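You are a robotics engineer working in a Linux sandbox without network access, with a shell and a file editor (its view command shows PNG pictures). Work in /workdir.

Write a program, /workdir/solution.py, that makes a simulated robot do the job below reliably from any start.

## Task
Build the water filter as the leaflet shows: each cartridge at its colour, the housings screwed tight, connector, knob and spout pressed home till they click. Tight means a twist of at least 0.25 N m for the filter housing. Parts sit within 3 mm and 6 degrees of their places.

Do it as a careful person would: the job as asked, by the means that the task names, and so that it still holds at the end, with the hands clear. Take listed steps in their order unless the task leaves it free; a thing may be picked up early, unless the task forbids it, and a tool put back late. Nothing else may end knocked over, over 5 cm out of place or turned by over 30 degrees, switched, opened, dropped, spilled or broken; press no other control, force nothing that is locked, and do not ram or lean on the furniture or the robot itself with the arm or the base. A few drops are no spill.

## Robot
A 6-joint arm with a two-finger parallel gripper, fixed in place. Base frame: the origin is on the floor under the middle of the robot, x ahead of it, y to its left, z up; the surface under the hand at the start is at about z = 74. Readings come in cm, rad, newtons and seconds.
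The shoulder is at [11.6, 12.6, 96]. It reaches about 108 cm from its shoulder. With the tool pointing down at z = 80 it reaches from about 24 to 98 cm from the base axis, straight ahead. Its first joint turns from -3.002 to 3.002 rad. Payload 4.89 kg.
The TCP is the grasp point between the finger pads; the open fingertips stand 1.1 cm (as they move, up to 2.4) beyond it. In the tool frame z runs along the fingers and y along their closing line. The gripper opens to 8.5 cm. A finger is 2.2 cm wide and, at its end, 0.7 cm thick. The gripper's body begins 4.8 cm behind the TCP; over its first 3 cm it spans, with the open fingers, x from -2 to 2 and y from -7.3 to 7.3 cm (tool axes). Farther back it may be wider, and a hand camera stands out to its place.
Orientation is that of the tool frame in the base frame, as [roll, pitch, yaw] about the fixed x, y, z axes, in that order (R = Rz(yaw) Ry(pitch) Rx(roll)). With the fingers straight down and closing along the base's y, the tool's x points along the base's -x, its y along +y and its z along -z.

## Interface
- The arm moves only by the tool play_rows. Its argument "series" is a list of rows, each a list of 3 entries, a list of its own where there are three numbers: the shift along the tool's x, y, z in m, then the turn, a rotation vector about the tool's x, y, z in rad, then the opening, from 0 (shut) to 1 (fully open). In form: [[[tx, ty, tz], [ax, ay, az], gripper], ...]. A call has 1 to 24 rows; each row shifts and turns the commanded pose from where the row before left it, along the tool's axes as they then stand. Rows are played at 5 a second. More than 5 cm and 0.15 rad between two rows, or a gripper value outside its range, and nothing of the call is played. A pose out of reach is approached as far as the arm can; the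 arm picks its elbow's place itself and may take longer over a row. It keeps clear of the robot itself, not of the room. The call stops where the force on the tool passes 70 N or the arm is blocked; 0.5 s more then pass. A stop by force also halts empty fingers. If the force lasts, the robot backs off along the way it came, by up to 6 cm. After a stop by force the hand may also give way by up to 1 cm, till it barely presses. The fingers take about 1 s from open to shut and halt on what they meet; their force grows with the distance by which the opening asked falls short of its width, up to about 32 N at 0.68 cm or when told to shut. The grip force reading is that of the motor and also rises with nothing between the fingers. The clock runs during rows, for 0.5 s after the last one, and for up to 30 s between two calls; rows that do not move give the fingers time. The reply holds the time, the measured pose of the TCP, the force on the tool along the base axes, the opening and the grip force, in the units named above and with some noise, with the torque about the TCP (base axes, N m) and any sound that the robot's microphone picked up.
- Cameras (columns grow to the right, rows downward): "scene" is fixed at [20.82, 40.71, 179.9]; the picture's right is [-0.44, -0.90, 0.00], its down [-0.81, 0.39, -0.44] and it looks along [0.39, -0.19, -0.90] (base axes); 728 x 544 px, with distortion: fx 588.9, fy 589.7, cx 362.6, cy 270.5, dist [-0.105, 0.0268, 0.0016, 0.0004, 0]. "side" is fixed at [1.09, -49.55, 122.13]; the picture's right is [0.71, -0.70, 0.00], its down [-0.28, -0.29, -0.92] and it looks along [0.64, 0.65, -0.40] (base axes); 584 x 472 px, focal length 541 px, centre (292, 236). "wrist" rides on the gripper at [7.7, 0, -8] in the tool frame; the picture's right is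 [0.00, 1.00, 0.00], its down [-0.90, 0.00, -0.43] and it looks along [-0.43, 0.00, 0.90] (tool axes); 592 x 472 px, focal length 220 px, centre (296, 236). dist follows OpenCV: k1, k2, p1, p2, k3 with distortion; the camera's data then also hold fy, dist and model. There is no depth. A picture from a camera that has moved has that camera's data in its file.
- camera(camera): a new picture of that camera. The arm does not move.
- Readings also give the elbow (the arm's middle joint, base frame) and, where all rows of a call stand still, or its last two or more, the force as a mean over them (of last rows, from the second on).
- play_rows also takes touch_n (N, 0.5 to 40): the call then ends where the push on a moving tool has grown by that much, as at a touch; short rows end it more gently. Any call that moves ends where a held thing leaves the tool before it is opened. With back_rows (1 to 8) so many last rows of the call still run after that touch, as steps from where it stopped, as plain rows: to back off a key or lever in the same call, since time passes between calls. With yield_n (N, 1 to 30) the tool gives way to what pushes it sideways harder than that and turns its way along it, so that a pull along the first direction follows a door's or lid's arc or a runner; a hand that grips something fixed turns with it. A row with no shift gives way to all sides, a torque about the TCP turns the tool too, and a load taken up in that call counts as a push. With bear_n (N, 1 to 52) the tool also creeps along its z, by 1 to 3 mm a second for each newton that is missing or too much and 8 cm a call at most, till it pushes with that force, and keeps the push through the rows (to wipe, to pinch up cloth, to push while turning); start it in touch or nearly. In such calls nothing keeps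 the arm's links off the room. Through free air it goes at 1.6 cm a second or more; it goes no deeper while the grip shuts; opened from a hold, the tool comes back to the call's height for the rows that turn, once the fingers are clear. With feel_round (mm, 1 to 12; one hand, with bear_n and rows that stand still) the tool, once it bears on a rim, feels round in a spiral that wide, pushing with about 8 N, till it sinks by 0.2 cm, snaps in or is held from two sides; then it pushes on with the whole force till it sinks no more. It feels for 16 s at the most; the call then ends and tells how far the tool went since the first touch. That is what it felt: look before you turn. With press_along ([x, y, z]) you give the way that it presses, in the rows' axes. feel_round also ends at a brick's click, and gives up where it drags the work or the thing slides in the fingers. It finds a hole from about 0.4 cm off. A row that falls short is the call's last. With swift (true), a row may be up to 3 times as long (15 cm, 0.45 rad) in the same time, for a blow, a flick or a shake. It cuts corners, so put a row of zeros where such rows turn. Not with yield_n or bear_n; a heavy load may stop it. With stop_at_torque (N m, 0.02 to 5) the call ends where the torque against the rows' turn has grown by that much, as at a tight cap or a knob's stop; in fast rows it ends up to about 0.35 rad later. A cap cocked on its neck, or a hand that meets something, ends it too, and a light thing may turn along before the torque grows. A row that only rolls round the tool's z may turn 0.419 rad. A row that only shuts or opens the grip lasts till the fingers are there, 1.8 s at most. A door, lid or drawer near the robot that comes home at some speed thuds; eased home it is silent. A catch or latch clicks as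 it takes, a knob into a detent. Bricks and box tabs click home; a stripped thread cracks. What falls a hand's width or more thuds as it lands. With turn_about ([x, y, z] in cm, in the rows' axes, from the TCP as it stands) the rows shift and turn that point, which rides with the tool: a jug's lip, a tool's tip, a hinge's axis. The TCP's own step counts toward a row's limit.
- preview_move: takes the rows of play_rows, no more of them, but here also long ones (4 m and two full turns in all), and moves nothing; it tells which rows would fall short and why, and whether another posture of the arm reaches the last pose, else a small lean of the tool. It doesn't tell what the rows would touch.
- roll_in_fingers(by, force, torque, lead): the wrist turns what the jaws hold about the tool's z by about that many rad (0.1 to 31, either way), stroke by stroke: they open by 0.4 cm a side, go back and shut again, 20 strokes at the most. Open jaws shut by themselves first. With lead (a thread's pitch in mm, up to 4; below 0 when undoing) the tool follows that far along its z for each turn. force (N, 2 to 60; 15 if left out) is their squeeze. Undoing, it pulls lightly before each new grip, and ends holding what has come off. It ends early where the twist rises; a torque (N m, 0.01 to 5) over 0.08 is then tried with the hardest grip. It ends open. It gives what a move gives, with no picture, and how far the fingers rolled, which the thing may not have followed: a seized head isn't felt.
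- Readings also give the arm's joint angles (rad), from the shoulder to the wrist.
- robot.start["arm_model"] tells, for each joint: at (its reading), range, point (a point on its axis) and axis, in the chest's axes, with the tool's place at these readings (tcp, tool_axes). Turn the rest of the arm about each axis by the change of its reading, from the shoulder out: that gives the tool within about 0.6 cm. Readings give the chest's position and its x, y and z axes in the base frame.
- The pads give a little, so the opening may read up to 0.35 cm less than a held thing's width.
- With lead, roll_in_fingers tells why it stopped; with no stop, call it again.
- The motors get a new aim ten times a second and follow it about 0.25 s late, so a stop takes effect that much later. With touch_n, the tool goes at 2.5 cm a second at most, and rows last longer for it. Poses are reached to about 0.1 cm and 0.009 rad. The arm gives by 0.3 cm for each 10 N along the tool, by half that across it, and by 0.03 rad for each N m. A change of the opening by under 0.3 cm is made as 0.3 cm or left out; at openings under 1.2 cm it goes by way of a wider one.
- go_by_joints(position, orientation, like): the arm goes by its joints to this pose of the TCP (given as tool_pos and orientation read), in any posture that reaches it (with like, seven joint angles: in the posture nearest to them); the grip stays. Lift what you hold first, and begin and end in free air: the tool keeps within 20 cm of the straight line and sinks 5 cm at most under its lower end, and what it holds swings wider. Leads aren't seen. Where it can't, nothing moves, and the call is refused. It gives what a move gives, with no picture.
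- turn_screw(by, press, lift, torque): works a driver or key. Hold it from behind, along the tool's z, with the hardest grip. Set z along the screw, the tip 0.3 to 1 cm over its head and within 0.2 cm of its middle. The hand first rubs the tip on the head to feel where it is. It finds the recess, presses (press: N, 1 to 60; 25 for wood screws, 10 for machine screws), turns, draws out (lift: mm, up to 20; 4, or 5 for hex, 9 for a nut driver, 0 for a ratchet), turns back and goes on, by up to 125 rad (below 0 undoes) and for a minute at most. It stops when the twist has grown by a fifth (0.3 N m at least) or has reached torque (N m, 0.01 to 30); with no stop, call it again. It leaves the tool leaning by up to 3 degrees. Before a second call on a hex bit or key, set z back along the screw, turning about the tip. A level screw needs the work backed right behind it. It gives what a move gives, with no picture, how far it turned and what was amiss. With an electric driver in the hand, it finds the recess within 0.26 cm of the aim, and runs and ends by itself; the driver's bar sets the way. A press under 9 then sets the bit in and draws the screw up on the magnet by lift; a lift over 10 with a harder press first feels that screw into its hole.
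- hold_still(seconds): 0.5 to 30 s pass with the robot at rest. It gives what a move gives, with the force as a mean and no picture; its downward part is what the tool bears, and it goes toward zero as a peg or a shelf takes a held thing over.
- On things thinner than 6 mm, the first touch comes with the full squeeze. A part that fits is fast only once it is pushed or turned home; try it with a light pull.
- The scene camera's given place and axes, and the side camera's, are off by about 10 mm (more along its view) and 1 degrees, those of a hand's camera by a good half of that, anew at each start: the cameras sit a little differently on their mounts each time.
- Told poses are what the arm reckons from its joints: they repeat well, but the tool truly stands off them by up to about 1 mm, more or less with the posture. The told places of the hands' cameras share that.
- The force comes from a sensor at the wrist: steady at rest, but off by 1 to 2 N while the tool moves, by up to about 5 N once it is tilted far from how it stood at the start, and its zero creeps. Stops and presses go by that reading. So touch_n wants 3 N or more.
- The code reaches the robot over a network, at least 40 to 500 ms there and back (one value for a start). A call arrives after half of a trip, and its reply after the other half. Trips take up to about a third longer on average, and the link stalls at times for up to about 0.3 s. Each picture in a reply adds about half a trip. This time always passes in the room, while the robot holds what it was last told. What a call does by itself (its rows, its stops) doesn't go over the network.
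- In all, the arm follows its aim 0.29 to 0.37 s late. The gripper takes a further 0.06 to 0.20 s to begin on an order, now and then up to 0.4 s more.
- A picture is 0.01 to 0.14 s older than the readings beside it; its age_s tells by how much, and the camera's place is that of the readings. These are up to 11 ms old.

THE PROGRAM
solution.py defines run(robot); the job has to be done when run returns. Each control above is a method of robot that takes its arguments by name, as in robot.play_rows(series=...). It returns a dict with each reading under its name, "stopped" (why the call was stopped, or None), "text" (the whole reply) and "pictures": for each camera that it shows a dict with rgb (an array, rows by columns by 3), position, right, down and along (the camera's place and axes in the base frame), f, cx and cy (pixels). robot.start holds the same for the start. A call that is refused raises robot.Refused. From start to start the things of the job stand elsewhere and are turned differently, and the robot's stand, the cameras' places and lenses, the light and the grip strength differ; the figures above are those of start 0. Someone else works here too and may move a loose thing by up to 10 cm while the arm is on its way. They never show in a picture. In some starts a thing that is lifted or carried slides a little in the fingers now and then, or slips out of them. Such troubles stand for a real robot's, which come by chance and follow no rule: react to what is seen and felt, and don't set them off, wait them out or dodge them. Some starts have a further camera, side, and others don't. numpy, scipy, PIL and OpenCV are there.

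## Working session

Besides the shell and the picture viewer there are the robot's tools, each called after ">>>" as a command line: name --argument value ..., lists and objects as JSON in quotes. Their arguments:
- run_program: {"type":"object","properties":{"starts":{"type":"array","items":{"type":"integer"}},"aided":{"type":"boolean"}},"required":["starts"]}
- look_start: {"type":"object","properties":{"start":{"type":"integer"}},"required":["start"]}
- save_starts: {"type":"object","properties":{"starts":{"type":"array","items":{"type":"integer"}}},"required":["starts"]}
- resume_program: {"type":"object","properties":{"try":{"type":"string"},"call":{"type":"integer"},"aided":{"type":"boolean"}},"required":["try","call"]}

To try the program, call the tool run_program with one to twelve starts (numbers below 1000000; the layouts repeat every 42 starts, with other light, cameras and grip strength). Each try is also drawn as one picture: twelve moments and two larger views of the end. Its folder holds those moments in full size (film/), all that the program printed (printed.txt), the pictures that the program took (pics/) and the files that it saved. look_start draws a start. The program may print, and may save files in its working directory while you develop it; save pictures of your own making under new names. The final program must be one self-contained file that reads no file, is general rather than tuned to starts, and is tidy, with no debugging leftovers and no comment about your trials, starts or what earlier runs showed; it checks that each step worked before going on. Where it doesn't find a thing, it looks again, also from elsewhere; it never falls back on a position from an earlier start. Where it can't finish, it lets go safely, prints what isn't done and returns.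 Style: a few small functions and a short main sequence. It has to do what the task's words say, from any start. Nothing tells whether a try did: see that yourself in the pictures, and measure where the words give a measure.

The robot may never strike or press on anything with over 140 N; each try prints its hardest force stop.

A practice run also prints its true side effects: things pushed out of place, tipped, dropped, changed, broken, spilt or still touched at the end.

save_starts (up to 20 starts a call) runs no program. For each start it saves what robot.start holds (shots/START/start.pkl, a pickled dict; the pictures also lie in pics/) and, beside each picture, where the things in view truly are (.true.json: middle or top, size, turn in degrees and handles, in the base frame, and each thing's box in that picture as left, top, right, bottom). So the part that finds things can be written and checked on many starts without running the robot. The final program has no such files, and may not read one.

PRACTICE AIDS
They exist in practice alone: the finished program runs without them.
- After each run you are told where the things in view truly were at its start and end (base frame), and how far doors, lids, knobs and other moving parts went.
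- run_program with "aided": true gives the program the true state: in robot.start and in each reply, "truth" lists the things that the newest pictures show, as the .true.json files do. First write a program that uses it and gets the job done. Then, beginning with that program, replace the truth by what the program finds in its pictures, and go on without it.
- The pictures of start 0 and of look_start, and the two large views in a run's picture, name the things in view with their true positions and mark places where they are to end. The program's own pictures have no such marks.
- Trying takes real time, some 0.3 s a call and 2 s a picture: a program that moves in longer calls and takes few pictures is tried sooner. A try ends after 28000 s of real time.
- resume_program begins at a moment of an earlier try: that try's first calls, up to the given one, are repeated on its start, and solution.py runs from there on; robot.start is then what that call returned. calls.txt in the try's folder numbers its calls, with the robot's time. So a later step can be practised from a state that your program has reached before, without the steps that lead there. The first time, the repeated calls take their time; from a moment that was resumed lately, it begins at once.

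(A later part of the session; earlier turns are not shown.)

```bash
cd /workdir; cat dev/src/10_geometry.py dev/src/20_arm.py dev/src/30_vision.py; cat dev/exp_common.py; cat dev/mk.sh
```

```text
"""Builds the water filter: seals, cartridges, caps, housings, knob, connector, collar, spout.

Lengths are in cm, angles in rad and forces in N. A pose is a 4 x 4 matrix in the robot's base frame.
"""
import cv2
import numpy as np
from scipy import ndimage
from scipy.spatial.transform import Rotation

X, Y, Z = np.eye(3)
TABLE = 74.0
BOARD = 1.0


class Setback(Exception):
    """A step went wrong in a way that another attempt may mend."""


# ---------------------------------------------------------------- geometry

def unit(v):
    return v / (np.linalg.norm(v, axis=-1, keepdims=True) + 1e-12)


def turn(vector):
    return Rotation.from_rotvec(vector).as_matrix()


def turn_vector(rotation):
    return Rotation.from_matrix(rotation).as_rotvec()


def heading(angle):
    return np.array([np.cos(angle), np.sin(angle), 0.0])


def bearing(v):
    return np.arctan2(v[1], v[0])


def angle_between(a, b):
    return np.arccos(np.clip(unit(a) @ unit(b), -1, 1))


def pose(place=(0, 0, 0), rotation=np.eye(3)):
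    matrix = np.eye(4)
    matrix[:3, :3], matrix[:3, 3] = rotation, place
    return matrix


def inverse(frame):
    return pose(-frame[:3, 3] @ frame[:3, :3], frame[:3, :3].T)


def apply(frame, points):
    return np.asarray(points) @ frame[:3, :3].T + frame[:3, 3]


def shifted(frame, shift):
    return pose(frame[:3, 3] + shift, frame[:3, :3])


def swing(a, b):
    """The smallest rotation that takes direction a to direction b."""
    normal = np.cross(a, b)
    if np.linalg.norm(normal) < 1e-6:
        normal = np.cross(a, [0.6, 0.8, 0.01])
    return turn(unit(normal) * angle_between(a, b))


def along(place, axis):
    return pose(place, swing(Z, axis))


def between(a, b, share):
    rotation = a[:3, :3] @ turn(share * turn_vector(a[:3, :3].T @ b[:3, :3]))
    return pose(a[:3, 3] + share * (b[:3, 3] - a[:3, 3]), rotation)


def hand_down(yaw, lean=0.0):
    """Tool axes with the fingers down, the camera facing the bearing yaw and the fingers leaning that way."""
    return turn(yaw * Z) @ turn(-lean * Y) @ np.diag([-1.0, 1.0, -1.0])


# ---------------------------------------------------------------- the arm

FULL_OPENING = 8.5
CAMERA = np.array([7.7, 0.0, -8.0])
CAMERA_AXIS = np.array([-0.433, 0.0, 0.9015])


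def tip_depth(opening):
    """How far the fingertips stand beyond the TCP."""
    return np.sqrt(5.75 ** 2 - (opening / 2 - 0.57) ** 2) - 3.3


class Arm:
    """Plays poses as rows and keeps the latest readings."""

    def __init__(self, robot):
        self.robot = robot
        self.asked = FULL_OPENING
        self.read(robot.start)

    def read(self, reply):
        self.reply = reply
        self.pose = pose(reply["tool_pos"], Rotation.from_euler("xyz", reply["orientation"]).as_matrix())
        self.opening = reply["opening"]
        self.force = np.array(reply["contact_force"])
        return reply

    def rows(self, poses, step, swivel):
        rows, last = [], self.pose
        for goal in poses:
            change = inverse(last) @ goal
            count = int(max(np.linalg.norm(change[:3, 3]) / step, np.linalg.norm(turn_vector(change[:3, :3])) / swivel)) + 1
            for k in range(count):
                row = inverse(between(last, goal, k / count)) @ between(last, goal, (k + 1) / count)
                rows.append(self.row(row[:3, 3], turn_vector(row[:3, :3])))
            last = goal
        return rows

    def row(self, shift=(0, 0, 0), rotation=(0, 0, 0)):
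        return [[float(v) / 100 for v in shift], [float(v) for v in rotation], float(np.clip(self.asked / FULL_OPENING, 0, 1))]

    def play(self, rows, **options):
        for k in range(0, len(rows), 24):
            if self.read(self.robot.play_rows(series=rows[k:k + 24], **options))["stopped"]:
                break
        return self.reply

    def move(self, *poses, step=4.5, swivel=0.14, **options):
        return self.play(self.rows(poses, step, swivel) + [self.row()], **options)

    def shift(self, shift, **options):
        return self.move(shifted(self.pose, np.asarray(shift, float)), **options)

    def grip(self, opening):
        self.asked = opening
        return self.play([self.row()])


# ---------------------------------------------------------------- pictures and outline fitting

def gripper_links(opening):
    """The gripper's links on the +y side as (y0, z0, y1, z1, radius, half width in x), in the tool frame."""
    y, tip = opening / 2, tip_depth(opening)
    swung = np.arcsin((y - 0.57) / 5.75)
    knuckle = (3.06 + 3.18 * np.cos(0.57 - swung), -8.35 + 3.18 * np.sin(0.57 - swung))
    return [(y + 0.37, tip - 0.37, y + 0.37, tip - 3.75, 0.37, 1.1),
            (y + 0.7, tip - 2.6, y + 2.55, tip - 5.1, 0.55, 1.4),
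            (y + 2.55, tip - 5.1, *knuckle, 0.6, 1.4),
            (*knuckle, 3.06, -8.35, 0.6, 1.4),
            (y + 0.75, tip - 4.45, 1.32, -7.75, 0.6, 1.95)]


def link_corners(opening):
    for y0, z0, y1, z1, radius, width in gripper_links(opening):
        way = unit(np.array([0, y1 - y0, z1 - z0])) * radius
        across = np.cross(X, way)
        ends = [np.array([0, y0, z0]) - way, np.array([0, y1, z1]) + way]
        corners = np.array([end + a * across + b * width * X for end in ends for a in (1, -1) for b in (1, -1)])
        yield corners
        yield corners * [1, -1, 1]


class View:
    """A picture with its camera. The tool pose and the opening are given for the hand's camera."""

    def __init__(self, picture, mount=np.eye(4), tool=None, opening=0.0):
        self.focal = np.array([picture["f"], picture.get("fy", picture["f"])])
        self.centre = np.array([picture["cx"], picture["cy"]]) - 0.5
        self.rgb = np.ascontiguousarray(picture["rgb"])
        if "dist" in picture:
            matrix = np.array([[self.focal[0], 0, self.centre[0]], [0, self.focal[1], self.centre[1]], [0, 0, 1]])
            self.rgb = cv2.undistort(self.rgb, matrix, np.array(picture["dist"], float))
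        self.image = cv2.GaussianBlur(np.sqrt(self.rgb.astype(np.float32) / 255), (0, 0), 0.6)
        axes = Rotation.from_matrix(np.array([picture["right"], picture["down"], picture["along"]]).T).as_matrix()
        self.told, self.tool, self.opening = pose(picture["position"], axes), tool, opening
        self.remount(mount)

    def remount(self, mount):
        self.pose = self.told @ mount
        self.eye = self.pose[:3, 3]
        self.free = np.ones(self.rgb.shape[:2], np.uint8)
        if self.tool is not None:
            for corners in link_corners(self.opening):
                hull = cv2.convexHull(self.project(apply(self.tool, corners)).clip(-3000, 3000).astype(np.int32))
                cv2.fillConvexPoly(self.free, hull, 0)
            self.free = cv2.erode(self.free, np.ones((7, 7), np.uint8))

    def project(self, points):
        local = (points - self.eye) @ self.pose[:3, :3]
        return local[..., :2] / np.maximum(local[..., 2:], 0.3) * self.focal + self.centre

    def shows(self, points):
        """Which points lie in the picture and not behind the fingers."""
        pixels, size = self.project(points), np.array(self.rgb.shape[1::-1])
        inside = ((pixels > 3) & (pixels < size - 4)).all(-1)
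        column, row = np.moveaxis(pixels.clip(0, size - 1).astype(int), -1, 0)
        clear = self.free[row, column] > 0
        if self.tool is not None:
            clear |= np.abs(apply(inverse(self.tool), points)[..., 1]) < self.opening / 2 - 0.1
        return inside & clear


def sample(image, pixels, method=cv2.INTER_LINEAR):
    """The image's values at an array of pixels of any shape."""
    flat = pixels.reshape(-1, 2).astype(np.float32)
    count = len(flat)
    flat = np.resize(flat, (count // 1024 + 1, 1024, 2)) if count else np.zeros((1, 1, 2), np.float32)
    values = cv2.remap(image, flat, None, method, borderMode=cv2.BORDER_REPLICATE)
    return values.reshape(-1, *image.shape[2:])[:count].reshape(*pixels.shape[:-1], *image.shape[2:])


def circle(centre, radius, count):
    """Points of a level circle and their outward directions."""
    angles = (np.arange(count) + 0.5) * 2 * np.pi / count
    outward = np.c_[np.cos(angles), np.sin(angles), np.zeros(count)]
    return np.asarray(centre) + radius * outward, outward


def find_edges(view, points, tangents, outward, polarity, reach):
    """For each outline point: the normal in the picture, the offset along it to the best edge, and its strength."""
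    pixels = view.project(points)
    way = unit(view.project(points + 0.01 * tangents) - pixels)
    normal = way[:, ::-1] * [1, -1]
    normal *= np.where(((view.project(points + 0.01 * outward) - pixels) * normal).sum(1) < 0, -1, 1)[:, None]
    steps = np.arange(-reach - 0.75, reach + 0.76, 0.25)
    lines = pixels[:, None] + steps[:, None] * normal[:, None]
    colours = sum(sample(view.image, lines + k * way[:, None], cv2.INTER_CUBIC) for k in (-1, 0, 1)) / 3
    slope, steps = colours[:, 4:] - colours[:, :-4], steps[2:-2]
    strength = np.linalg.norm(slope, axis=2) * (slope.sum(2) * polarity[:, None] >= 0)
    peaks = (strength[:, 1:-1] >= strength[:, :-2]) & (strength[:, 1:-1] > strength[:, 2:])
    merit = peaks * np.sqrt(strength[:, 1:-1]) * np.exp(-0.7 * (steps[1:-1] / reach) ** 2)
    best, index = merit.argmax(1) + 1, np.arange(len(points))
    before, peak, after = (strength[index, best + k] for k in (-1, 0, 1))
    offset = steps[best] + np.clip(0.125 * (before - after) / (before - 2 * peak + after - 1e-9), -0.25, 0.25)
    return normal, offset, peak * (merit.max(1) > 0)


def edge_equations(shape, frame, view, reach):
    """Offsets to the outline's edges in pixels, their weights, and their slopes for moves of thing and camera."""
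    points, tangents, outward, polarity = shape.outline(apply(inverse(frame), view.eye))
    seen = view.shows(apply(frame, points))
    points, rotation = apply(frame, points[seen]), frame[:3, :3]
    normal, offset, strength = find_edges(view, points, tangents[seen] @ rotation.T, outward[seen] @ rotation.T, polarity[seen], reach)
    local = apply(inverse(view.pose), points)
    slope = normal * view.focal / local[:, 2:]
    slope = np.c_[slope, -(slope * local[:, :2]).sum(1) / local[:, 2]]
    moved = slope @ view.pose[:3, :3].T
    slopes = np.c_[moved, np.cross(points - frame[:3, 3], moved), -slope, -np.cross(local, slope)]
    return offset, np.clip((strength - 0.008) / 0.04, 0, 1), slopes


def fit(shape, frame, views, slack, reaches=(5, 4, 3, 2, 1.5, 1.5), mount=None):
    """Moves a shape until its outline lies on the pictures' edges.

    slack tells how far it may shift and turn about the base axes, as six standard deviations or as a covariance.
    With a mount, the hand camera's place is fitted too. Returns the pose, the share of the outline that lies on
    edges, and the mount.
    """
    stiffness = np.diag(np.r_[np.zeros(6), [1.0] * 3, [2500.0] * 3] * (1 if mount is not None else 1e12))
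    stiffness[:6, :6] = np.linalg.inv(slack if np.ndim(slack) == 2 else np.diag(np.square(slack)))
    total, match = np.zeros(12), 0.0
    for reach in reaches:
        offset, weight, slopes = map(np.concatenate, zip(*(edge_equations(shape, frame, view, reach) for view in views)))
        if len(offset) < 12:
            return frame, 0.0, mount
        change = np.zeros(12)
        for scale in np.array([1, 0.5, 0.3, 0.3]) * reach:
            trust = 0.5 * weight / (1 + ((offset - slopes @ change) / scale) ** 2) ** 2
            change = np.linalg.solve(slopes.T @ (slopes * trust[:, None]) + stiffness, slopes.T @ (trust * offset) - stiffness @ total)
        total += change
        match = np.mean(weight * (np.abs(offset - slopes @ change) < 0.9))
        frame = pose(frame[:3, 3] + change[:3], turn(change[3:6]) @ frame[:3, :3])
        if mount is not None:
            mount = mount @ pose(change[6:9], turn(change[9:]))
            for view in views:
                view.remount(mount)
    return frame, match, mount


# ---------------------------------------------------------------- the shapes

DECK = 2.8
NECKS = [np.array([x, 0.0, DECK]) for x in (-11.2, -2.7, 5.8)]
PORT = np.array([-16.65, 0.0, 4.0])
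SOCKET = np.array([12.0, 1.6, 5.0])
STEM = np.array([16.0, -1.8, 4.2])
NECK_HEIGHT = 1.6


class Rims:
    """The base's round rims, as (centre, radius, number of points, whether it is brighter outside)."""

    def __init__(self, rims):
        points, outward = (np.vstack(v) for v in zip(*(circle(*rim[:3]) for rim in rims)))
        self.edges = points, np.cross(Z, outward), outward, np.concatenate([[rim[3]] * rim[2] for rim in rims])

    def outline(self, eye):
        return self.edges


NECK_RIMS = [(neck + NECK_HEIGHT * Z, 2.02, 48, 1) for neck in NECKS]
SMALL_RIMS = [(PORT, 0.5, 14, 1), (PORT, 0.9, 20, 0), (SOCKET, 0.6, 20, 1)]

np.set_printoptions(suppress=True)
LOG=open('log.txt','w')
def log(*a):
    print(*[np.round(x,2) if isinstance(x,(np.ndarray,float)) else x for x in a],file=LOG,flush=True)
class Job:
    def __init__(s,robot):
        s.robot=robot; s.arm=Arm(robot); s.mount=np.eye(4); s.things=robot.start.get('truth'); s.n=0; s.off=np.zeros(3); s.c2t=inverse(View(robot.start['pictures']['wrist']).told)@s.arm.pose
    def snap(s,tag=''):
        r=s.robot.camera(camera='wrist'); tool=View(r['pictures']['wrist']).told@s.c2t; v=View(r['pictures']['wrist'],s.mount,tool,s.arm.opening)
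        import pickle; s.n+=1
        p=dict(r['pictures']['wrist']); p['rgb']=cv2.imencode('.png',p['rgb'])[1]
        pickle.dump(dict(pic=p,mount=s.mount,tool=tool,opening=s.arm.opening,truth=r.get('truth'),tag=tag,off=s.off),open(f'v{s.n:03d}_{tag}.pkl','wb'))
        return v
    def look(s,target,R,dist,tag=''):
        s.arm.move(pose(target-R@(CAMERA+dist*CAMERA_AXIS),R)); return s.snap(tag)
    def true(s,name,near=None):
        L=[t for t in s.arm.reply.get('truth',[]) if name in t['name']] or [t for t in s.things if name in t['name']]
        if near is not None: L.sort(key=lambda t:np.linalg.norm(np.array(t['centre'])-near))
        return L
    def say(s,tag,name=None):
        r=s.arm.reply; extra=[l for l in r['text'].split('\n') if not l.startswith(('t:','tool_pos','orient','contact','wrist_t','opening','gripper_f','joint','elbow','chest'))]
        t=''
        if name:
            L=[t for t in r.get('truth',[]) if name in t['name']]; L.sort(key=lambda t:np.linalg.norm(np.array(t['centre'])[:2]-s.arm.pose[:2,3]))
            if L: t=(np.round(apply(inverse(s.base),np.array(L[0]['centre'])+s.off),2).tolist(),L[0]['yaw'],L[0]['tilt'],L[0]['size'])
        log(tag,r['t'],'tcp',apply(inverse(s.base),s.arm.pose[:3,3]),'F',r['contact_force'],'T',r['wrist_torque'],'w',r['opening'],r['gripper_force'],t,extra or '')
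    def calibrate(s):
        t=s.true('base')[0]; base=pose([*t['centre'][:2],TABLE],turn(np.radians(t['yaw'])*Z)); s.yaw=np.radians(t['yaw']+90)
        s.arm.shift([0,0,max(0,104-s.arm.pose[2,3])])
        c=apply(base,[-2,0,4]); V=[]
        for yaw,lean,d in [(0,-.3,33),(-1.57,-.3,25),(0,0.25,25),(0,-.4,21),(1.57,-.3,25)]:
            V.append(s.look(c,hand_down(s.yaw+yaw,lean),d,'cal'))
        sl=[1,1,.15,.003,.003,.05]; shape=Rims(NECK_RIMS)
        f,m,s.mount=fit(shape,base,V,sl,(12,12,9,7,5,4,3),np.eye(4))
        s.base,m,s.mount=fit(Rims(NECK_RIMS+SMALL_RIMS),f,V,sl,(3,2,1.5,1.5),s.mount)
        s.off=s.base[:3,3]-base[:3,3]; log('cal',m,s.mount[:3,3],np.degrees(turn_vector(s.mount[:3,:3])),'off',s.off)
        s.arm.move(pose(apply(s.base,[0,-3,22]),hand_down(s.yaw)))
    def over(s,p,yaw=None,z=95,lean=0):
        a=s.arm; R=hand_down(s.yaw if yaw is None else yaw,lean); up=shifted(a.pose,Z*max(0,z-a.pose[2,3]))
        a.move(up,pose([p[0],p[1],z],R),pose(p,R)); a.move(pose(p,R))
#!/bin/bash
cd /workdir; cat dev/src/[123]*.py dev/exp_common.py $1 > solution.py; python3 -c "import ast;ast.parse(open('solution.py').read())"
```

```bash
cd /workdir; cat dev/e2.py; cat runs/009_start31/log.txt; ls runs/009_start31 runs/009_start31/film; cat util.py vs.py last.sh tab2.py
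```

```text
def run(robot):
    j=Job(robot); a=j.arm; j.calibrate()
    seals=sorted([np.array(t['centre'])+j.off for t in j.things if 'seal' in t['name']],key=lambda c:c[1])
    for i,(c,w) in enumerate(zip(seals,(5.35,5.2,4.9))):
        a.grip(6.8)
        j.over(c+Z*(tip_depth(5.5)-0.6),yaw=np.pi/2,z=90); j.say('at','seal'); j.snap('seal')
        a.grip(w); j.say('grip %s'%w,'seal'); j.snap('sealgrip')
        a.shift(Z*3); j.say('lift','seal'); j.snap('sealheld')
        n=apply(j.base,NECKS[i])
        j.over(n+Z*(tip_depth(5.5)-0.6+3.0),z=88,yaw=np.pi/2); j.say('over','seal'); j.snap('sealover')
        a.shift(-Z*2.4,step=0.4,touch_n=4); j.say('down','seal'); j.snap('sealdown')
        a.grip(6.5); j.say('open','seal')
        a.shift(Z*5); j.say('up','seal'); j.snap('sealdone')
    for i,name in enumerate(('sediment','carbon','mineral')):
        c=np.array([t for t in j.things if name in t['name']][0]['centre'])+j.off
        a.grip(5.5); yaw=np.pi/2
        j.over(c+Z*10,yaw,z=95); j.snap(name)
        j.over(c+Z*3.5,yaw,z=80); a.grip(0); j.say('grip',name)
        n=apply(j.base,NECKS[i])
        j.over(n+Z*(7.75+3.2),yaw,z=95); j.say('over',name); j.snap(name+'held')
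        a.shift(-Z*3.6,step=0.4,touch_n=6); j.say('down',name)
        a.grip(5.5); a.shift(Z*6); j.say('up',name); j.snap(name+'done')
    caps=[np.array(t['centre'])+j.off for t in j.things if 'cap' in t['name']]
    for i,c in enumerate(caps):
        a.grip(6); yaw=0
        j.over(c+Z*8,yaw,z=97); j.snap('cap')
        j.over(c+Z*(tip_depth(4.4)-0.4),yaw,z=80); a.grip(0); j.say('grip','cap')
        n=apply(j.base,NECKS[i])
        j.over(n+Z*(8.5+tip_depth(4.4)+0.6),yaw,z=97); j.say('over','cap'); j.snap('capheld')
        a.shift(-Z*2.2,step=0.3,touch_n=(6,12,25)[i]); j.say('down','cap')
        a.grip(6); a.shift(Z*4); j.say('up','cap'); j.snap('capdone')
    hs=[np.array(t['centre'])+j.off for t in j.things if 'filter housing' in t['name']]
    for i,c in enumerate(hs):
        a.grip(7); yaw=np.pi/2
        j.over(c+Z*12,yaw,z=104); j.snap('housing')
        j.over(c+Z*4.0,yaw,z=80); a.grip(0); j.say('grip','filter housing')
        n=apply(j.base,NECKS[i])
        a.shift(Z*12)
        j.over(n+Z*(8.9+10),yaw,z=100); j.say('over','filter housing'); j.snap('housingheld')
        a.shift(-Z*10,step=0.5,touch_n=6); j.say('down','filter housing'); j.snap('housingdown')
        if i==0:
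            for k in range(4):
                a.read(robot.roll_in_fingers(by=6,force=25,torque=0.4,lead=3)); j.say('roll','filter housing')
        else:
            for k in range(4):
                for q in range(4):
                    a.play([a.row(rotation=(0,0,0.25))]*4,bear_n=8,stop_at_torque=0.4); j.say('turn','filter housing')
                    if a.reply['stopped']: break
                if a.reply['stopped']: break
                a.grip(6.5); a.play([a.row(rotation=(0,0,-0.4))]*10); a.grip(0)
        a.grip(7); a.shift(Z*8); j.say('up','filter housing'); j.snap('housingdone'); a.move(pose(a.pose[:3,3],hand_down(0)))
    t=np.array([t for t in j.things if 'spout' in t['name'] and 'collar' not in t['name']][0]['centre'])+j.off
    a.shift(Z*6)
    for yaw,lean,d,dz in [(0,0,30,0),(-1.3,0.3,22,2),(-1.57,0.5,20,-2),(-1.57,0.5,17,5),(-1.57,0.5,18,-6),(-0.7,0.4,22,0),(0,0.5,22,0),(-1.57,-0.3,18,6)]:
        j.look(t+Z*dz,hand_down(yaw,lean),d,'spout')
    a.shift(Z*5)
cal 0.9711712 [ 0.55 -0.23 -0.07] [-0.31 -0.09 -0.2 ] off [-0.04 -0.18 -0.02]
at 31.9 tcp [-24.81  -9.19   3.3 ] F [-0.2, -0.2, 0.0] T [0.02, -0.03, 0.02] w 6.84 0.1 ([-24.82, -9.17, 1.92], -90.0, 0, [5.5, 5.5, 0.4]) 
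grip 5.35 34.3 tcp [-24.81  -9.2    3.31] F [-0.1, -0.2, 0.1] T [0.01, -0.02, 0.02] w 5.41 0.7 ([-24.81, -9.27, 1.92], -90.0, 0, [5.5, 5.5, 0.4]) ['mean force: [-0.12, -0.08, 0.14]']
lift 36.3 tcp [-24.8   -9.23   6.34] F [0.4, -0.2, -0.1] T [0.01, 0.04, 0.01] w 5.36 0.7 ([-24.81, -9.27, 4.32], -90.0, 0, [5.5, 5.5, 0.4]) 
over 41.2 tcp [-11.29   0.02   7.23] F [0.3, 0.1, 0.3] T [-0.02, 0.04, 0.01] w 5.33 0.1 ([-24.81, -9.27, 1.92], -90.0, 0, [5.5, 5.5, 0.4]) 
down 44.5 tcp [-11.3    0.05   4.9 ] F [0.2, 0.3, 0.2] T [-0.05, 0.03, 0.01] w 5.33 0.1 ([-24.81, -9.27, 1.92], -90.0, 0, [5.5, 5.5, 0.4]) 
open 46.5 tcp [-11.31   0.02   4.8 ] F [0.3, 0.1, 0.3] T [-0.02, 0.02, 0.01] w 6.53 0.0 ([-24.81, -9.27, 1.92], -90.0, 0, [5.5, 5.5, 0.4]) ['mean force: [0.0, 0.1, 0.97]']
up 48.1 tcp [-11.25   0.07   9.83] F [0.2, -0.2, 0.5] T [0.02, 0.02, 0.0] w 6.53 0.0 ([-24.81, -9.27, 1.92], -90.0, 0, [5.5, 5.5, 0.4]) 
at 55.4 tcp [-31.85  -9.96   3.33] F [0.2, -0.1, -0.2] T [0.03, 0.01, 0.01] w 6.84 0.0 ([-31.77, -9.96, 1.93], -90.0, 0, [5.5, 5.5, 0.4]) 
grip 5.2 57.7 tcp [-31.86  -9.96   3.35] F [-0.1, -0.2, -0.2] T [0.04, -0.02, 0.0] w 5.28 0.9 ([-31.76, -10.06, 1.93], -90.0, 0, [5.5, 5.5, 0.4]) ['mean force: [0.0, -0.03, -0.05]']
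lift 59.7 tcp [-31.74  -9.98   6.33] F [-0.3, 0.0, 0.3] T [-0.02, -0.06, 0.01] w 5.25 0.7 ([-31.66, -10.05, 4.13], -90.0, 1, [5.5, 5.5, 0.4]) 
over 65.3 tcp [-2.76 -0.03  7.16] F [0.1, -0.1, 0.2] T [0.01, -0.01, 0.01] w 5.25 0.0 ([-24.81, -9.27, 1.92], -90.0, 0, [5.5, 5.5, 0.4]) 
down 68.8 tcp [-2.78  0.02  4.9 ] F [0.0, 0.0, 1.1] T [-0.01, -0.01, 0.02] w 5.25 0.0 ([-24.81, -9.27, 1.92], -90.0, 0, [5.5, 5.5, 0.4]) ["stopped in row 8: the force on the tool changed by as much as was asked; the commanded pose now lies on the row's line, as far along as the tool got"]
open 71.0 tcp [-2.78  0.03  4.91] F [0.2, 0.3, 0.7] T [-0.06, 0.02, 0.01] w 6.53 0.1 ([-24.81, -9.27, 1.92], -90.0, 0, [5.5, 5.5, 0.4]) ['mean force: [0.13, 0.16, 0.84]']
up 72.7 tcp [-2.78 -0.    9.94] F [0.1, -0.1, -0.2] T [0.01, -0.01, 0.0] w 6.53 0.0 ([-24.81, -9.27, 1.92], -90.0, 0, [5.5, 5.5, 0.4]) 
at 80.0 tcp [-38.69 -10.72   3.33] F [0.0, 0.1, 0.8] T [-0.01, 0.01, 0.03] w 6.84 0.1 ([-38.73, -10.75, 1.94], -90.0, 0, [5.5, 5.5, 0.4]) 
grip 4.9 82.8 tcp [-38.71 -10.8    3.36] F [0.4, 0.0, 1.2] T [-0.02, 0.05, 0.02] w 4.97 0.8 ([-38.72, -10.85, 1.94], -90.0, 0, [5.5, 5.5, 0.4]) ['mean force: [0.29, -0.08, 0.79]']
lift 84.9 tcp [-38.74 -10.77   6.36] F [0.0, 0.1, -0.2] T [-0.03, 0.0, 0.0] w 4.97 0.1 ([-38.82, -10.87, 1.94], -90.0, 0, [5.5, 5.5, 0.4]) 
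over 91.2 tcp [5.71 0.02 7.2 ] F [0.0, -0.2, 0.2] T [0.03, 0.0, 0.02] w 4.97 0.0 ([-24.81, -9.27, 1.92], -90.0, 0, [5.5, 5.5, 0.4]) 
down 94.6 tcp [ 5.71 -0.    4.96] F [-0.3, 0.1, 1.0] T [-0.01, -0.02, 0.02] w 4.97 0.1 ([-24.81, -9.27, 1.92], -90.0, 0, [5.5, 5.5, 0.4]) ["stopped in row 8: the force on the tool changed by as much as was asked; the commanded pose now lies on the row's line, as far along as the tool got"]
open 96.8 tcp [5.71 0.01 4.96] F [0.0, 0.0, 0.5] T [0.0, -0.01, 0.02] w 6.55 0.1 ([-24.81, -9.27, 1.92], -90.0, 0, [5.5, 5.5, 0.4]) ['mean force: [-0.06, 0.03, 0.56]']
up 98.4 tcp [5.72 0.   9.98] F [-0.2, 0.1, -0.5] T [-0.04, -0.03, 0.0] w 6.55 0.0 ([-24.81, -9.27, 1.92], -90.0, 0, [5.5, 5.5, 0.4]) 
grip 112.1 tcp [-33.2    8.76   8.73] F [0.4, 0.1, 0.3] T [-0.03, 0.06, 0.0] w 3.72 31.8 ([-33.19, 8.7, 5.23], -86.0, 0, [3.7, 3.7, 8.5]) ['mean force: [0.36, 0.21, 0.18]']
over 116.9 tcp [-11.17   0.02  13.72] F [-0.3, 0.1, 0.1] T [-0.02, -0.06, 0.0] w 3.72 32.1 ([-11.16, -0.06, 10.31], -86.0, 0, [3.7, 3.7, 8.5]) 
down 120.7 tcp [-11.2    0.09  10.5 ] F [0.2, 0.3, 0.8] T [-0.03, -0.02, 0.0] w 3.72 31.7 ([-11.17, 0.04, 7.11], -86.0, 0, [3.7, 3.7, 8.5]) ["stopped in row 10: the force on the tool changed by as much as was asked; the commanded pose now lies on the row's line, as far along as the tool got"]
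up 123.9 tcp [-11.17   0.08  16.55] F [0.1, 0.1, 0.2] T [-0.02, 0.01, 0.01] w 5.51 0.0 ([-11.16, -0.06, 7.01], -86.0, 0, [3.7, 3.7, 8.5]) 
grip 136.7 tcp [-26.61   6.72   8.71] F [0.0, 0.3, 0.6] T [-0.05, -0.04, 0.0] w 3.69 31.1 ([-26.62, 6.63, 5.32], -90.0, 0, [3.7, 3.7, 8.5]) ['mean force: [-0.02, 0.3, 0.58]']
over 141.5 tcp [-2.7  -0.04 13.74] F [0.3, 0.1, 0.1] T [-0.01, 0.03, 0.01] w 3.69 31.1 ([-2.7, -0.11, 10.3], -90.0, 0, [3.7, 3.7, 8.5]) 
down 145.2 tcp [-2.68  0.02 10.5 ] F [0.0, 0.3, 0.9] T [-0.03, -0.01, 0.02] w 3.69 31.0 ([-2.71, -0.01, 7.1], -90.0, 0, [3.7, 3.7, 8.5]) ["stopped in row 10: the force on the tool changed by as much as was asked; the commanded pose now lies on the row's line, as far along as the tool got"]
up 148.6 tcp [-2.63 -0.01 16.45] F [-0.2, 0.1, -0.1] T [-0.02, -0.03, 0.0] w 5.49 0.0 ([-2.71, -0.01, 7.0], -90.0, 0, [3.7, 3.7, 8.5]) 
grip 161.7 tcp [-49.64   8.79   7.76] F [-0.6, -0.1, 0.7] T [-0.01, -0.1, -0.01] w 3.8 31.8 ([-49.6, 8.74, 4.34], -13.0, 0, [3.7, 3.7, 8.5]) ['mean force: [-0.42, -0.17, 0.5]']
over 167.1 tcp [ 5.51  0.19 13.61] F [2.7, 12.3, -1.8] T [0.38, -0.24, -0.2] w 3.8 31.7 ([5.43, 0.12, 10.2], -13.0, 1, [3.7, 3.7, 8.5]) 
down 169.2 tcp [ 5.48  0.18 13.57] F [2.8, 8.1, -1.1] T [0.17, -0.11, -0.16] w 3.8 31.7 ([5.43, 0.12, 10.1], -13.0, 2, [3.7, 3.7, 8.5]) ["stopped in row 2: the force on the tool changed by as much as was asked; the commanded pose now lies on the row's line, as far along as the tool got"]
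up 172.8 tcp [ 5.69  0.29 19.55] F [0.1, 0.3, 0.3] T [-0.03, -0.02, -0.01] w 5.49 0.1 ([-2.78, 12.06, 1.9], -127.0, 90, [3.7, 3.7, 8.5]) 
grip 186.9 tcp [-39.24   4.16   3.43] F [-0.7, 0.1, 0.5] T [-0.02, -0.11, 0.02] w 4.39 31.1 ([-39.03, 4.21, 1.63], -126.0, 0, [4.4, 4.4, 1.2]) ['mean force: [-0.54, 0.19, 0.54]']
over 192.4 tcp [-11.23   0.08  14.08] F [-0.4, 0.3, 0.2] T [-0.05, -0.06, 0.0] w 4.39 31.1 ([-11.07, 0.05, 12.31], -126.0, 0, [4.4, 4.4, 1.2]) 
down 195.9 tcp [-11.22   0.07  11.95] F [-0.3, 0.3, 0.4] T [-0.04, -0.06, 0.01] w 4.39 31.3 ([-11.07, 0.05, 10.11], -126.0, 0, [4.4, 4.4, 1.2]) 
up 198.9 tcp [-11.22   0.08  15.98] F [0.1, 0.1, 0.2] T [-0.03, 0.01, 0.0] w 6.01 0.0 ([-10.98, 0.06, 0.61], -128.0, 0, [4.4, 4.4, 1.2]) 
grip 211.7 tcp [-32.68  -1.99   3.48] F [-0.2, 0.3, 0.5] T [-0.06, -0.03, 0.01] w 4.37 31.6 ([-32.48, -1.99, 1.63], -90.0, 0, [4.4, 4.4, 1.2]) ['mean force: [-0.32, 0.35, 0.47]']
over 217.1 tcp [-2.76  0.05 14.14] F [-0.5, 0.4, 0.1] T [-0.07, -0.08, 0.01] w 4.37 31.3 ([-2.61, 0.01, 12.3], -90.0, 1, [4.4, 4.4, 1.2]) 
down 220.6 tcp [-2.71  0.03 11.94] F [0.1, 0.2, 0.5] T [-0.03, 0.01, 0.02] w 4.37 31.6 ([-2.51, 0.02, 10.2], -90.0, 37, [4.4, 4.4, 1.2]) 
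up 223.6 tcp [-2.69  0.04 15.98] F [-0.2, 0.2, 0.2] T [-0.05, -0.04, 0.01] w 6.03 0.0 ([-3.43, 1.02, 3.4], -94.0, 0, [4.4, 4.4, 1.2]) 
grip 237.3 tcp [-35.93  19.48   2.39] F [-0.2, 0.2, 0.1] T [-0.03, -0.03, 0.02] w 4.37 31.0 ([-35.73, 19.48, 0.63], -163.0, 0, [4.4, 4.4, 1.2]) ['mean force: [-0.27, 0.14, 0.18]']
over 242.9 tcp [ 5.82  0.   14.14] F [-0.2, -0.2, 0.1] T [0.03, -0.04, 0.01] w 4.37 31.4 ([5.95, -0.03, 12.39], -163.0, 0, [4.4, 4.4, 1.2]) 
down 246.2 tcp [ 5.76  0.17 13.52] F [0.5, 0.2, 3.2] T [-0.06, 0.05, 0.01] w 4.37 31.6 ([5.93, 0.17, 11.79], -163.0, 6, [4.4, 4.4, 1.2]) ["stopped in row 8: the force on the tool changed by as much as was asked; the commanded pose now lies on the row's line, as far along as the tool got"]
up 249.2 tcp [ 5.82  0.05 17.47] F [-0.5, 0.5, -0.1] T [-0.07, -0.08, -0.01] w 6.01 0.0 ([-3.43, 1.02, 3.4], -94.0, 0, [4.4, 4.4, 1.2]) 
grip 264.0 tcp [24.25 12.6   9.83] F [-0.1, 0.0, 0.0] T [-0.01, -0.03, 0.01] w 0.0 25.2 ([30.72, 13.06, 5.87], -88.0, 0, [5.6, 5.6, 9.8]) ['mean force: [-0.12, 0.14, -0.01]']
over 270.7 tcp [-11.15  -0.01  21.67] F [-0.2, 0.0, 0.5] T [-0.01, -0.04, 0.0] w 0.0 25.5 ([30.72, 13.06, 5.87], -88.0, 0, [5.6, 5.6, 9.8]) 
down 276.5 tcp [-11.19   0.04  11.7 ] F [-0.2, 0.3, 0.6] T [-0.06, -0.04, 0.01] w 0.0 25.3 ([30.72, 13.06, 5.87], -88.0, 0, [5.6, 5.6, 9.8]) 
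roll 279.8 tcp [-11.19   0.04  11.7 ] F [-0.2, 0.1, 0.7] T [-0.04, -0.04, 0.01] w 0.0 25.6 ([30.72, 13.06, 5.87], -88.0, 0, [5.6, 5.6, 9.8]) ['mean force: [-0.14, 0.25, 0.7]', 'fingers rolled: 0.0', 'strokes: 0', 'stopped: the jaws are shut, and hold nothing']
roll 282.3 tcp [-11.19   0.04  11.7 ] F [-0.2, 0.2, 0.7] T [-0.04, -0.03, 0.01] w 0.0 25.8 ([30.72, 13.06, 5.87], -88.0, 0, [5.6, 5.6, 9.8]) ['mean force: [-0.14, 0.26, 0.72]', 'fingers rolled: 0.0', 'strokes: 0', 'stopped: the jaws are shut, and hold nothing']
roll 284.8 tcp [-11.19   0.04  11.7 ] F [-0.2, 0.2, 0.7] T [-0.03, -0.04, 0.01] w 0.0 25.5 ([30.72, 13.06, 5.87], -88.0, 0, [5.6, 5.6, 9.8]) ['mean force: [-0.13, 0.26, 0.7]', 'fingers rolled: 0.0', 'strokes: 0', 'stopped: the jaws are shut, and hold nothing']
roll 287.4 tcp [-11.19   0.04  11.7 ] F [-0.1, 0.5, 0.5] T [-0.09, -0.02, 0.01] w 0.0 25.8 ([30.72, 13.06, 5.87], -88.0, 0, [5.6, 5.6, 9.8]) ['mean force: [-0.13, 0.25, 0.7]', 'fingers rolled: 0.0', 'strokes: 0', 'stopped: the jaws are shut, and hold nothing']
up 291.2 tcp [-11.18  -0.01  19.77] F [-0.1, 0.2, -0.2] T [-0.03, -0.02, 0.0] w 7.05 0.1 ([30.72, 13.06, 5.87], -88.0, 0, [5.6, 5.6, 9.8]) 
grip 309.5 tcp [31.93 13.41  9.85] F [-0.2, 0.1, -0.5] T [-0.02, -0.03, 0.0] w 5.25 31.5 ([30.71, 13.16, 5.87], -88.0, 0, [5.6, 5.6, 9.8]) ['mean force: [-0.13, 0.06, -0.41]']
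over 316.2 tcp [-2.63 -0.01 21.66] F [0.6, -0.1, -0.4] T [-0.01, 0.08, 0.02] w 5.25 31.2 ([-3.88, -0.24, 17.7], -88.0, 0, [5.6, 5.6, 9.8]) 
down 318.8 tcp [-2.65  0.   20.17] F [0.1, 0.1, 0.5] T [-0.03, -0.03, 0.02] w 5.25 31.2 ([-3.88, -0.24, 16.2], -88.0, 1, [5.6, 5.6, 9.8]) ["stopped in row 5: the force on the tool changed by as much as was asked; the commanded pose now lies on the row's line, as far along as the tool got"]
turn 321.3 tcp [-2.59  0.12 20.04] F [1.1, -0.6, 4.1] T [-0.15, 0.03, 0.02] w 5.25 31.0 ([-3.22, 1.04, 16.0], -145.0, 3, [5.6, 5.6, 9.8]) 
turn 323.1 tcp [-2.67  0.   19.33] F [0.2, 0.5, -0.3] T [-0.07, -0.02, 0.02] w 5.25 31.2 ([-2.13, 1.17, 15.3], 158.0, 4, [5.6, 5.6, 9.8]) 
turn 324.9 tcp [-2.62  0.31 18.79] F [8.8, -0.6, 2.8] T [-0.25, -0.67, 0.19] w 5.28 31.8 ([-0.89, 0.91, 14.9], 101.0, 5, [5.6, 5.6, 9.8]) 
turn 326.8 tcp [-2.59  0.16 18.21] F [4.1, -2.7, -0.6] T [-0.26, -0.51, 0.22] w 5.33 31.9 ([-0.66, -1.18, 14.5], 48.0, 15, [5.6, 5.6, 9.8]) 
turn 336.1 tcp [-2.68  0.04 17.05] F [0.1, -0.1, 0.3] T [0.01, 0.01, 0.01] w 0.0 25.7 ([8.62, 6.52, 2.79], -115.0, 91, [5.6, 5.6, 9.8]) 
turn 337.9 tcp [-2.69  0.04 15.86] F [-0.2, 0.5, 0.1] T [-0.09, -0.04, 0.01] w 0.0 26.4 ([8.62, 6.52, 2.79], -115.0, 91, [5.6, 5.6, 9.8]) 
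turn 339.8 tcp [-2.66  0.04 14.69] F [-0.2, 0.1, 0.2] T [-0.03, -0.03, 0.0] w 0.0 26.4 ([8.62, 6.52, 2.79], -115.0, 91, [5.6, 5.6, 9.8]) 
turn 341.6 tcp [-2.69  0.07 13.5 ] F [-0.4, 0.4, 0.1] T [-0.06, -0.07, 0.02] w 0.0 25.7 ([8.62, 6.52, 2.79], -115.0, 91, [5.6, 5.6, 9.8]) 
turn 350.8 tcp [-2.68  0.06 12.42] F [0.0, 0.4, 0.1] T [-0.06, -0.02, 0.01] w 0.0 25.5 ([8.62, 6.52, 2.79], -115.0, 91, [5.6, 5.6, 9.8]) 
turn 352.7 tcp [-2.64  0.03 11.45] F [-0.1, 0.2, 0.0] T [-0.04, -0.03, 0.01] w 0.0 25.5 ([8.62, 6.52, 2.79], -115.0, 91, [5.6, 5.6, 9.8]) 
turn 354.4 tcp [-2.66  0.06 10.3 ] F [-0.4, -0.2, 0.4] T [0.02, -0.06, 0.01] w 0.0 25.7 ([8.62, 6.52, 2.79], -115.0, 91, [5.6, 5.6, 9.8]) 
turn 356.3 tcp [-2.68  0.02  9.21] F [-0.1, 0.0, 0.1] T [-0.01, -0.02, 0.01] w 0.0 26.2 ([8.62, 6.52, 2.79], -115.0, 91, [5.6, 5.6, 9.8]) 
turn 365.6 tcp [-2.66  0.05  7.99] F [-0.4, 0.3, 0.0] T [-0.06, -0.06, 0.01] w 0.0 25.7 ([8.62, 6.52, 2.79], -115.0, 91, [5.6, 5.6, 9.8]) 
turn 367.4 tcp [-2.67  0.04  6.96] F [0.2, 0.3, 0.2] T [-0.05, 0.01, 0.01] w 0.0 26.0 ([8.62, 6.52, 2.79], -115.0, 91, [5.6, 5.6, 9.8]) 
turn 369.2 tcp [-2.49  0.33  6.49] F [1.3, 0.1, 2.0] T [-0.02, 0.13, 0.01] w 0.0 26.2 ([8.72, 6.53, 2.79], -115.0, 91, [5.6, 5.6, 9.8]) ['stopped in row 4: the torque grew by the amount asked; the commanded pose is now the measured one']
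up 373.0 tcp [-2.46  0.31 14.4 ] F [-0.3, 0.0, -0.4] T [-0.01, -0.05, -0.01] w 6.97 0.2 ([8.93, 6.45, 2.69], -115.0, 91, [5.6, 5.6, 9.8]) 
grip 390.8 tcp [39.83 14.28  9.87] F [-0.4, 0.0, -0.3] T [-0.01, -0.02, 0.0] w 5.25 31.0 ([38.46, 14.05, 5.86], -88.0, 0, [5.6, 5.6, 9.8]) ['mean force: [-0.4, -0.01, -0.09]']
over 397.4 tcp [ 5.87 -0.01 21.64] F [-0.2, -0.2, -0.6] T [0.0, -0.02, 0.0] w 5.25 30.9 ([4.47, -0.19, 17.6], -88.0, 0, [5.6, 5.6, 9.8]) 
down 403.2 tcp [ 5.86  0.12 12.82] F [0.8, 0.1, 1.3] T [-0.03, 0.0, 0.0] w 5.25 31.0 ([4.55, -0.09, 8.8], -88.0, 0, [5.6, 5.6, 9.8]) ["stopped in row 21: the force on the tool changed by as much as was asked; the commanded pose now lies on the row's line, as far along as the tool got"]
turn 405.7 tcp [ 5.86  0.05 12.14] F [-0.2, -0.4, -0.7] T [0.04, -0.04, 0.01] w 5.25 30.8 ([5.11, 1.19, 8.1], -146.0, 0, [5.6, 5.6, 9.8]) 
turn 407.6 tcp [ 5.86  0.1  11.71] F [0.3, -0.5, 7.6] T [-0.21, -0.16, 0.05] w 5.25 31.1 ([6.57, 1.55, 7.69], 157.0, 1, [5.6, 5.6, 9.8]) 
turn 409.7 tcp [ 5.95  0.25 11.73] F [3.9, -0.8, 6.9] T [-0.24, 0.1, 0.0] w 5.25 30.6 ([7.59, 0.56, 7.69], 100.0, 0, [5.6, 5.6, 9.8]) 
turn 411.4 tcp [ 6.13  0.61 11.84] F [-0.6, -0.1, -0.2] T [0.0, -0.08, 0.01] w 3.48 0.0 ([9.28, -0.15, 7.99], 91.0, 8, [5.6, 5.6, 9.8]) ['stopped in row 4: the torque grew by the amount asked; the commanded pose is now the measured one']
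up 415.2 tcp [ 6.13  0.59 19.88] F [-0.3, 0.0, -0.1] T [-0.02, -0.04, -0.01] w 6.99 0.1 ([9.99, -0.17, 7.69], 87.0, 0, [5.6, 5.6, 9.8]) 
runs/009_start31:
calls.txt
film
film.png
log.txt
pics
printed.txt
solution.py
v001_cal.pkl
v002_cal.pkl
v003_cal.pkl
v004_cal.pkl
v005_cal.pkl
v006_seal.pkl
v007_sealgrip.pkl
v008_sealheld.pkl
v009_sealover.pkl
v010_sealdown.pkl
v011_sealdone.pkl
v012_seal.pkl
v013_sealgrip.pkl
v014_sealheld.pkl
v015_sealover.pkl
v016_sealdown.pkl
v017_sealdone.pkl
v018_seal.pkl
v019_sealgrip.pkl
v020_sealheld.pkl
v021_sealover.pkl
v022_sealdown.pkl
v023_sealdone.pkl
v024_sediment.pkl
v025_sedimentheld.pkl
v026_sedimentdone.pkl
v027_carbon.pkl
v028_carbonheld.pkl
v029_carbondone.pkl
v030_mineral.pkl
v031_mineralheld.pkl
v032_mineraldone.pkl
v033_cap.pkl
v034_capheld.pkl
v035_capdone.pkl
v036_cap.pkl
v037_capheld.pkl
v038_capdone.pkl
v039_cap.pkl
v040_capheld.pkl
v041_capdone.pkl
v042_housing.pkl
v043_housingheld.pkl
v044_housingdown.pkl
v045_housingdone.pkl
v046_housing.pkl
v047_housingheld.pkl
v048_housingdown.pkl
v049_housingdone.pkl
v050_housing.pkl
v051_housingheld.pkl
v052_housingdown.pkl
v053_housingdone.pkl
v054_spout.pkl
v055_spout.pkl
v056_spout.pkl
v057_spout.pkl
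v058_spout.pkl
v059_spout.pkl
v060_spout.pkl
v061_spout.pkl

runs/009_start31/film:
00_0s.png
01_31s.png
02_54s.png
03_71s.png
04_97s.png
05_124s.png
06_158s.png
07_204s.png
08_256s.png
09_303s.png
10_373s.png
11_449s.png
import pickle,json,numpy as np,cv2
def load(s): return pickle.load(open(f'/workdir/shots/{s}/start.pkl','rb'))
def truth(s):
    things={}
    for c in ['scene','wrist','side']:
        try: t=json.load(open(f'/workdir/shots/{s}/pics/000_{c}.true.json'))
        except: continue
        for x in t['things']: things[(x['name'],tuple(x['centre']))]=x
    return list(things.values())
def Kof(p): return np.array([[p['f'],0,p['cx']],[0,p.get('fy',p['f']),p['cy']],[0,0,1.]])
def Rof(p): return np.array([p['right'],p['down'],p['along']],float)
def ray(p,uv):
    uv=np.array(uv,float).reshape(-1,1,2)
    n=cv2.undistortPoints(uv,Kof(p),np.array(p.get('dist',np.zeros(5)),float)).reshape(-1,2)
    d=np.c_[n,np.ones(len(n))]@Rof(p)
    return d/np.linalg.norm(d,axis=1,keepdims=True)
def onz(p,uv,z):
    d=ray(p,uv); o=np.array(p['position'])
    return o+d*((z-o[2])/d[:,2:3])
def proj(p,P):
    P=np.array(P,float).reshape(-1,3)
    c=(P-np.array(p['position']))@Rof(p).T
    uv,_=cv2.projectPoints(c,np.zeros(3),np.zeros(3),Kof(p),np.array(p.get('dist',np.zeros(5)),float))
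    return uv.reshape(-1,2)
def pic(path):
    p=json.load(open(path.replace('.png','.json'))); p['rgb']=cv2.imread(path)[:,:,::-1].copy(); return p
def tri(ps,uvs):
    A=np.zeros((3,3));b=np.zeros(3)
    for p,uv in zip(ps,uvs):
        d=ray(p,uv)[0]; M=np.eye(3)-np.outer(d,d); A+=M; b+=M@np.array(p['position'])
    return np.linalg.solve(A,b)
import sys,cv2,numpy as np,pickle
# usage: vs.py out cols scale crop files...
out,cols,sc,crop=sys.argv[1],int(sys.argv[2]),float(sys.argv[3]),sys.argv[4]
ims=[]
for f in sys.argv[5:]:
    im=cv2.imdecode(pickle.load(open(f,'rb'))['pic']['rgb'],1)[:,:,::-1]
    if crop!='-':
        x0,y0,x1,y1=map(int,crop.split(',')); im=im[y0:y1,x0:x1]
    im=(255*(im/255.)**.75).astype('u1')
    im=cv2.resize(im,None,fx=sc,fy=sc,interpolation=cv2.INTER_CUBIC if sc>1 else cv2.INTER_AREA)
    cv2.putText(im,f.split('/')[-1][:-4],(4,14),0,0.5,(0,255,255),1); ims.append(im)
while len(ims)%cols: ims.append(ims[0]*0)
cv2.imwrite(out,np.vstack([np.hstack(ims[i:i+cols]) for i in range(0,len(ims),cols)]))
#!/bin/bash
cd /workdir; N=$(ls runs | tail -1 | cut -d_ -f1); for D in runs/${N}_*; do echo "== $D"; cat $D/log.txt; done
import json,pickle,sys,glob
ab={'carbon cartridge':'C','mineral cartridge':'M','sediment cartridge':'S','end cap':'cap','filter base':'BASE','filter housing':'H','filter spout':'spout','hose connector':'con','housing seal':'seal','spout collar':'col'}
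for s in map(int,sys.argv[1:]):
    d=pickle.load(open(f'shots/{s}/start.pkl','rb'))
    things={}
    for c in ['scene','wrist','side']:
        try: t=json.load(open(f'shots/{s}/pics/000_{c}.true.json'))
        except: continue
        for x in t['things']:
            things[(x['name'],tuple(x['centre']))]=x
    out=[];seal=0
    for k in sorted(things):
        x=things[k]; n=ab.get(x['name'],x['name'])
        if n=='seal':
            seal+=1
            if seal>1 and x['tilt']==0 and x['centre'][2]==75.9: continue
        c=x['centre']
        out.append(f"{n}({c[0]:.0f},{c[1]:.0f},{c[2]:.1f}"+(f" y{x['yaw']:.0f}" if x['tilt']>5 or n in('BASE','spout') else '')+(f" t{x['tilt']}" if x['tilt'] and n!='spout' else '')+')')
    print(s,'side' in d['pictures'],' '.join(out))
```

View /workdir/runs/009_start31/film.png

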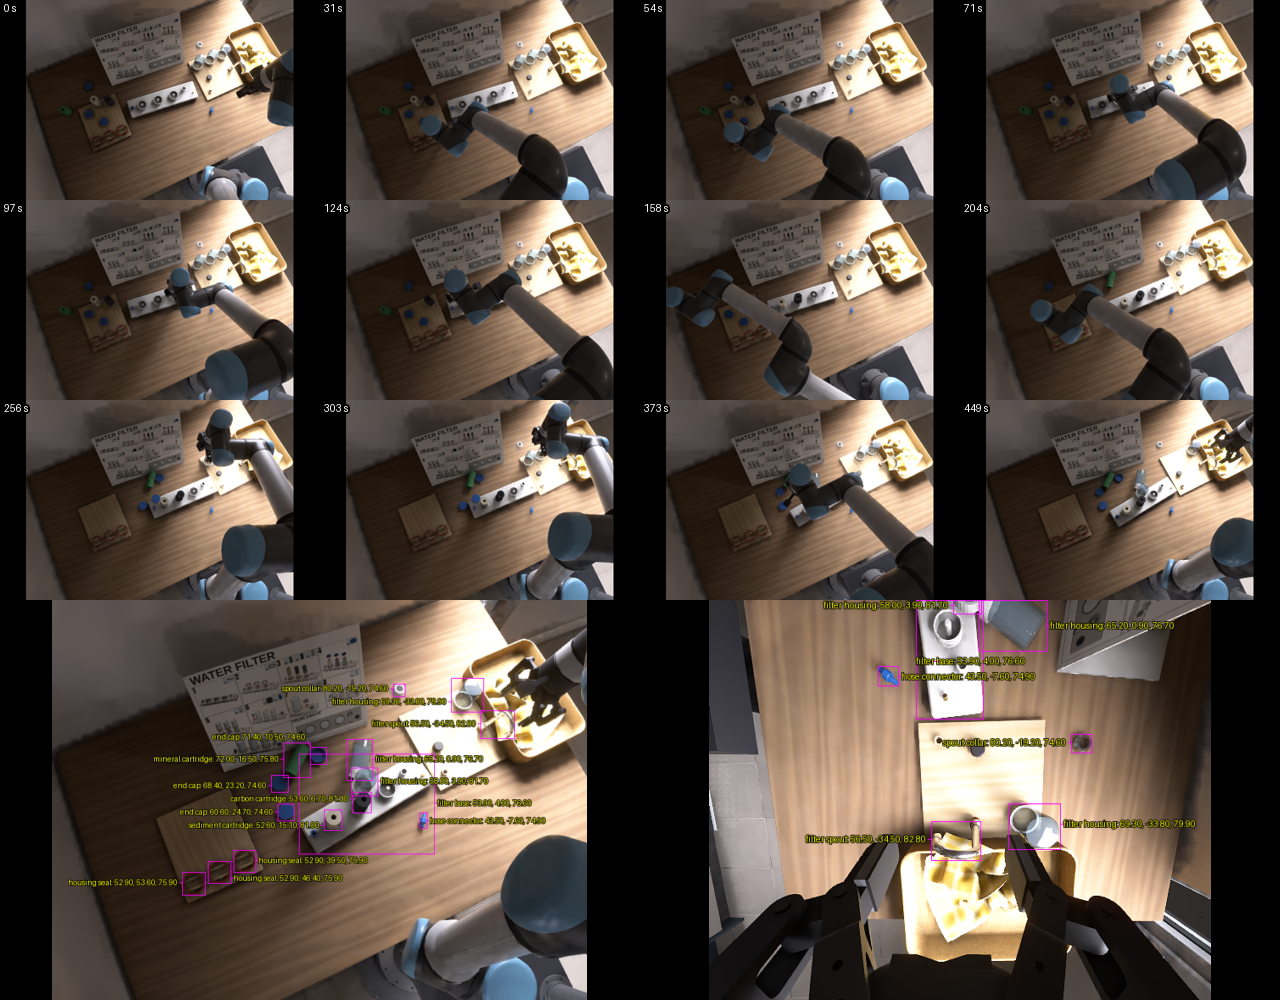

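```bash
cd /workdir; sed -n 75,110p runs/009_start31/calls.txt | cut -c1-400; ls runs/009_start31/pics | head -20
```

```text
75 125.8 s play_rows
76 128.6 s play_rows
77 130.0 s play_rows
78 130.5 s camera
79 132.9 s play_rows
80 134.3 s play_rows
81 136.7 s play_rows
82 140.1 s play_rows
83 141.5 s play_rows
84 142.0 s camera
85 145.2 s play_rows
86 146.9 s play_rows
87 148.6 s play_rows
88 149.1 s camera
89 150.5 s play_rows
90 154.2 s play_rows
91 155.6 s play_rows
92 156.1 s camera
93 158.5 s play_rows
94 159.9 s play_rows
95 161.7 s play_rows
96 163.1 s play_rows
97 167.1 s play_rows
98 167.6 s camera
99 169.2 s play_rows
100 171.2 s play_rows
101 172.8 s play_rows
102 173.2 s camera
103 174.9 s play_rows
104 179.3 s play_rows
105 180.7 s play_rows
106 181.1 s camera
107 183.2 s play_rows
108 184.6 s play_rows
109 186.9 s play_rows
110 191.0 s play_rows
000_scene.json
000_scene.png
000_side.json
000_side.png
000_wrist.json
000_wrist.png
003_wrist.json
003_wrist.png
006_wrist.json
006_wrist.png
008_wrist.json
008_wrist.png
011_wrist.json
011_wrist.png
013_wrist.json
013_wrist.png
020_wrist.json
020_wrist.png
022_wrist.json
022_wrist.png
```

```bash
cd /workdir; R=runs/009_start31; python3 vs.py pics/a.png 3 1.6 160,200,432,440 $R/v006* $R/v007* $R/v008* $R/v013* $R/v014* $R/v019* ; cat $R/printed.txt | tail -5
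```

```text
(no output)
```

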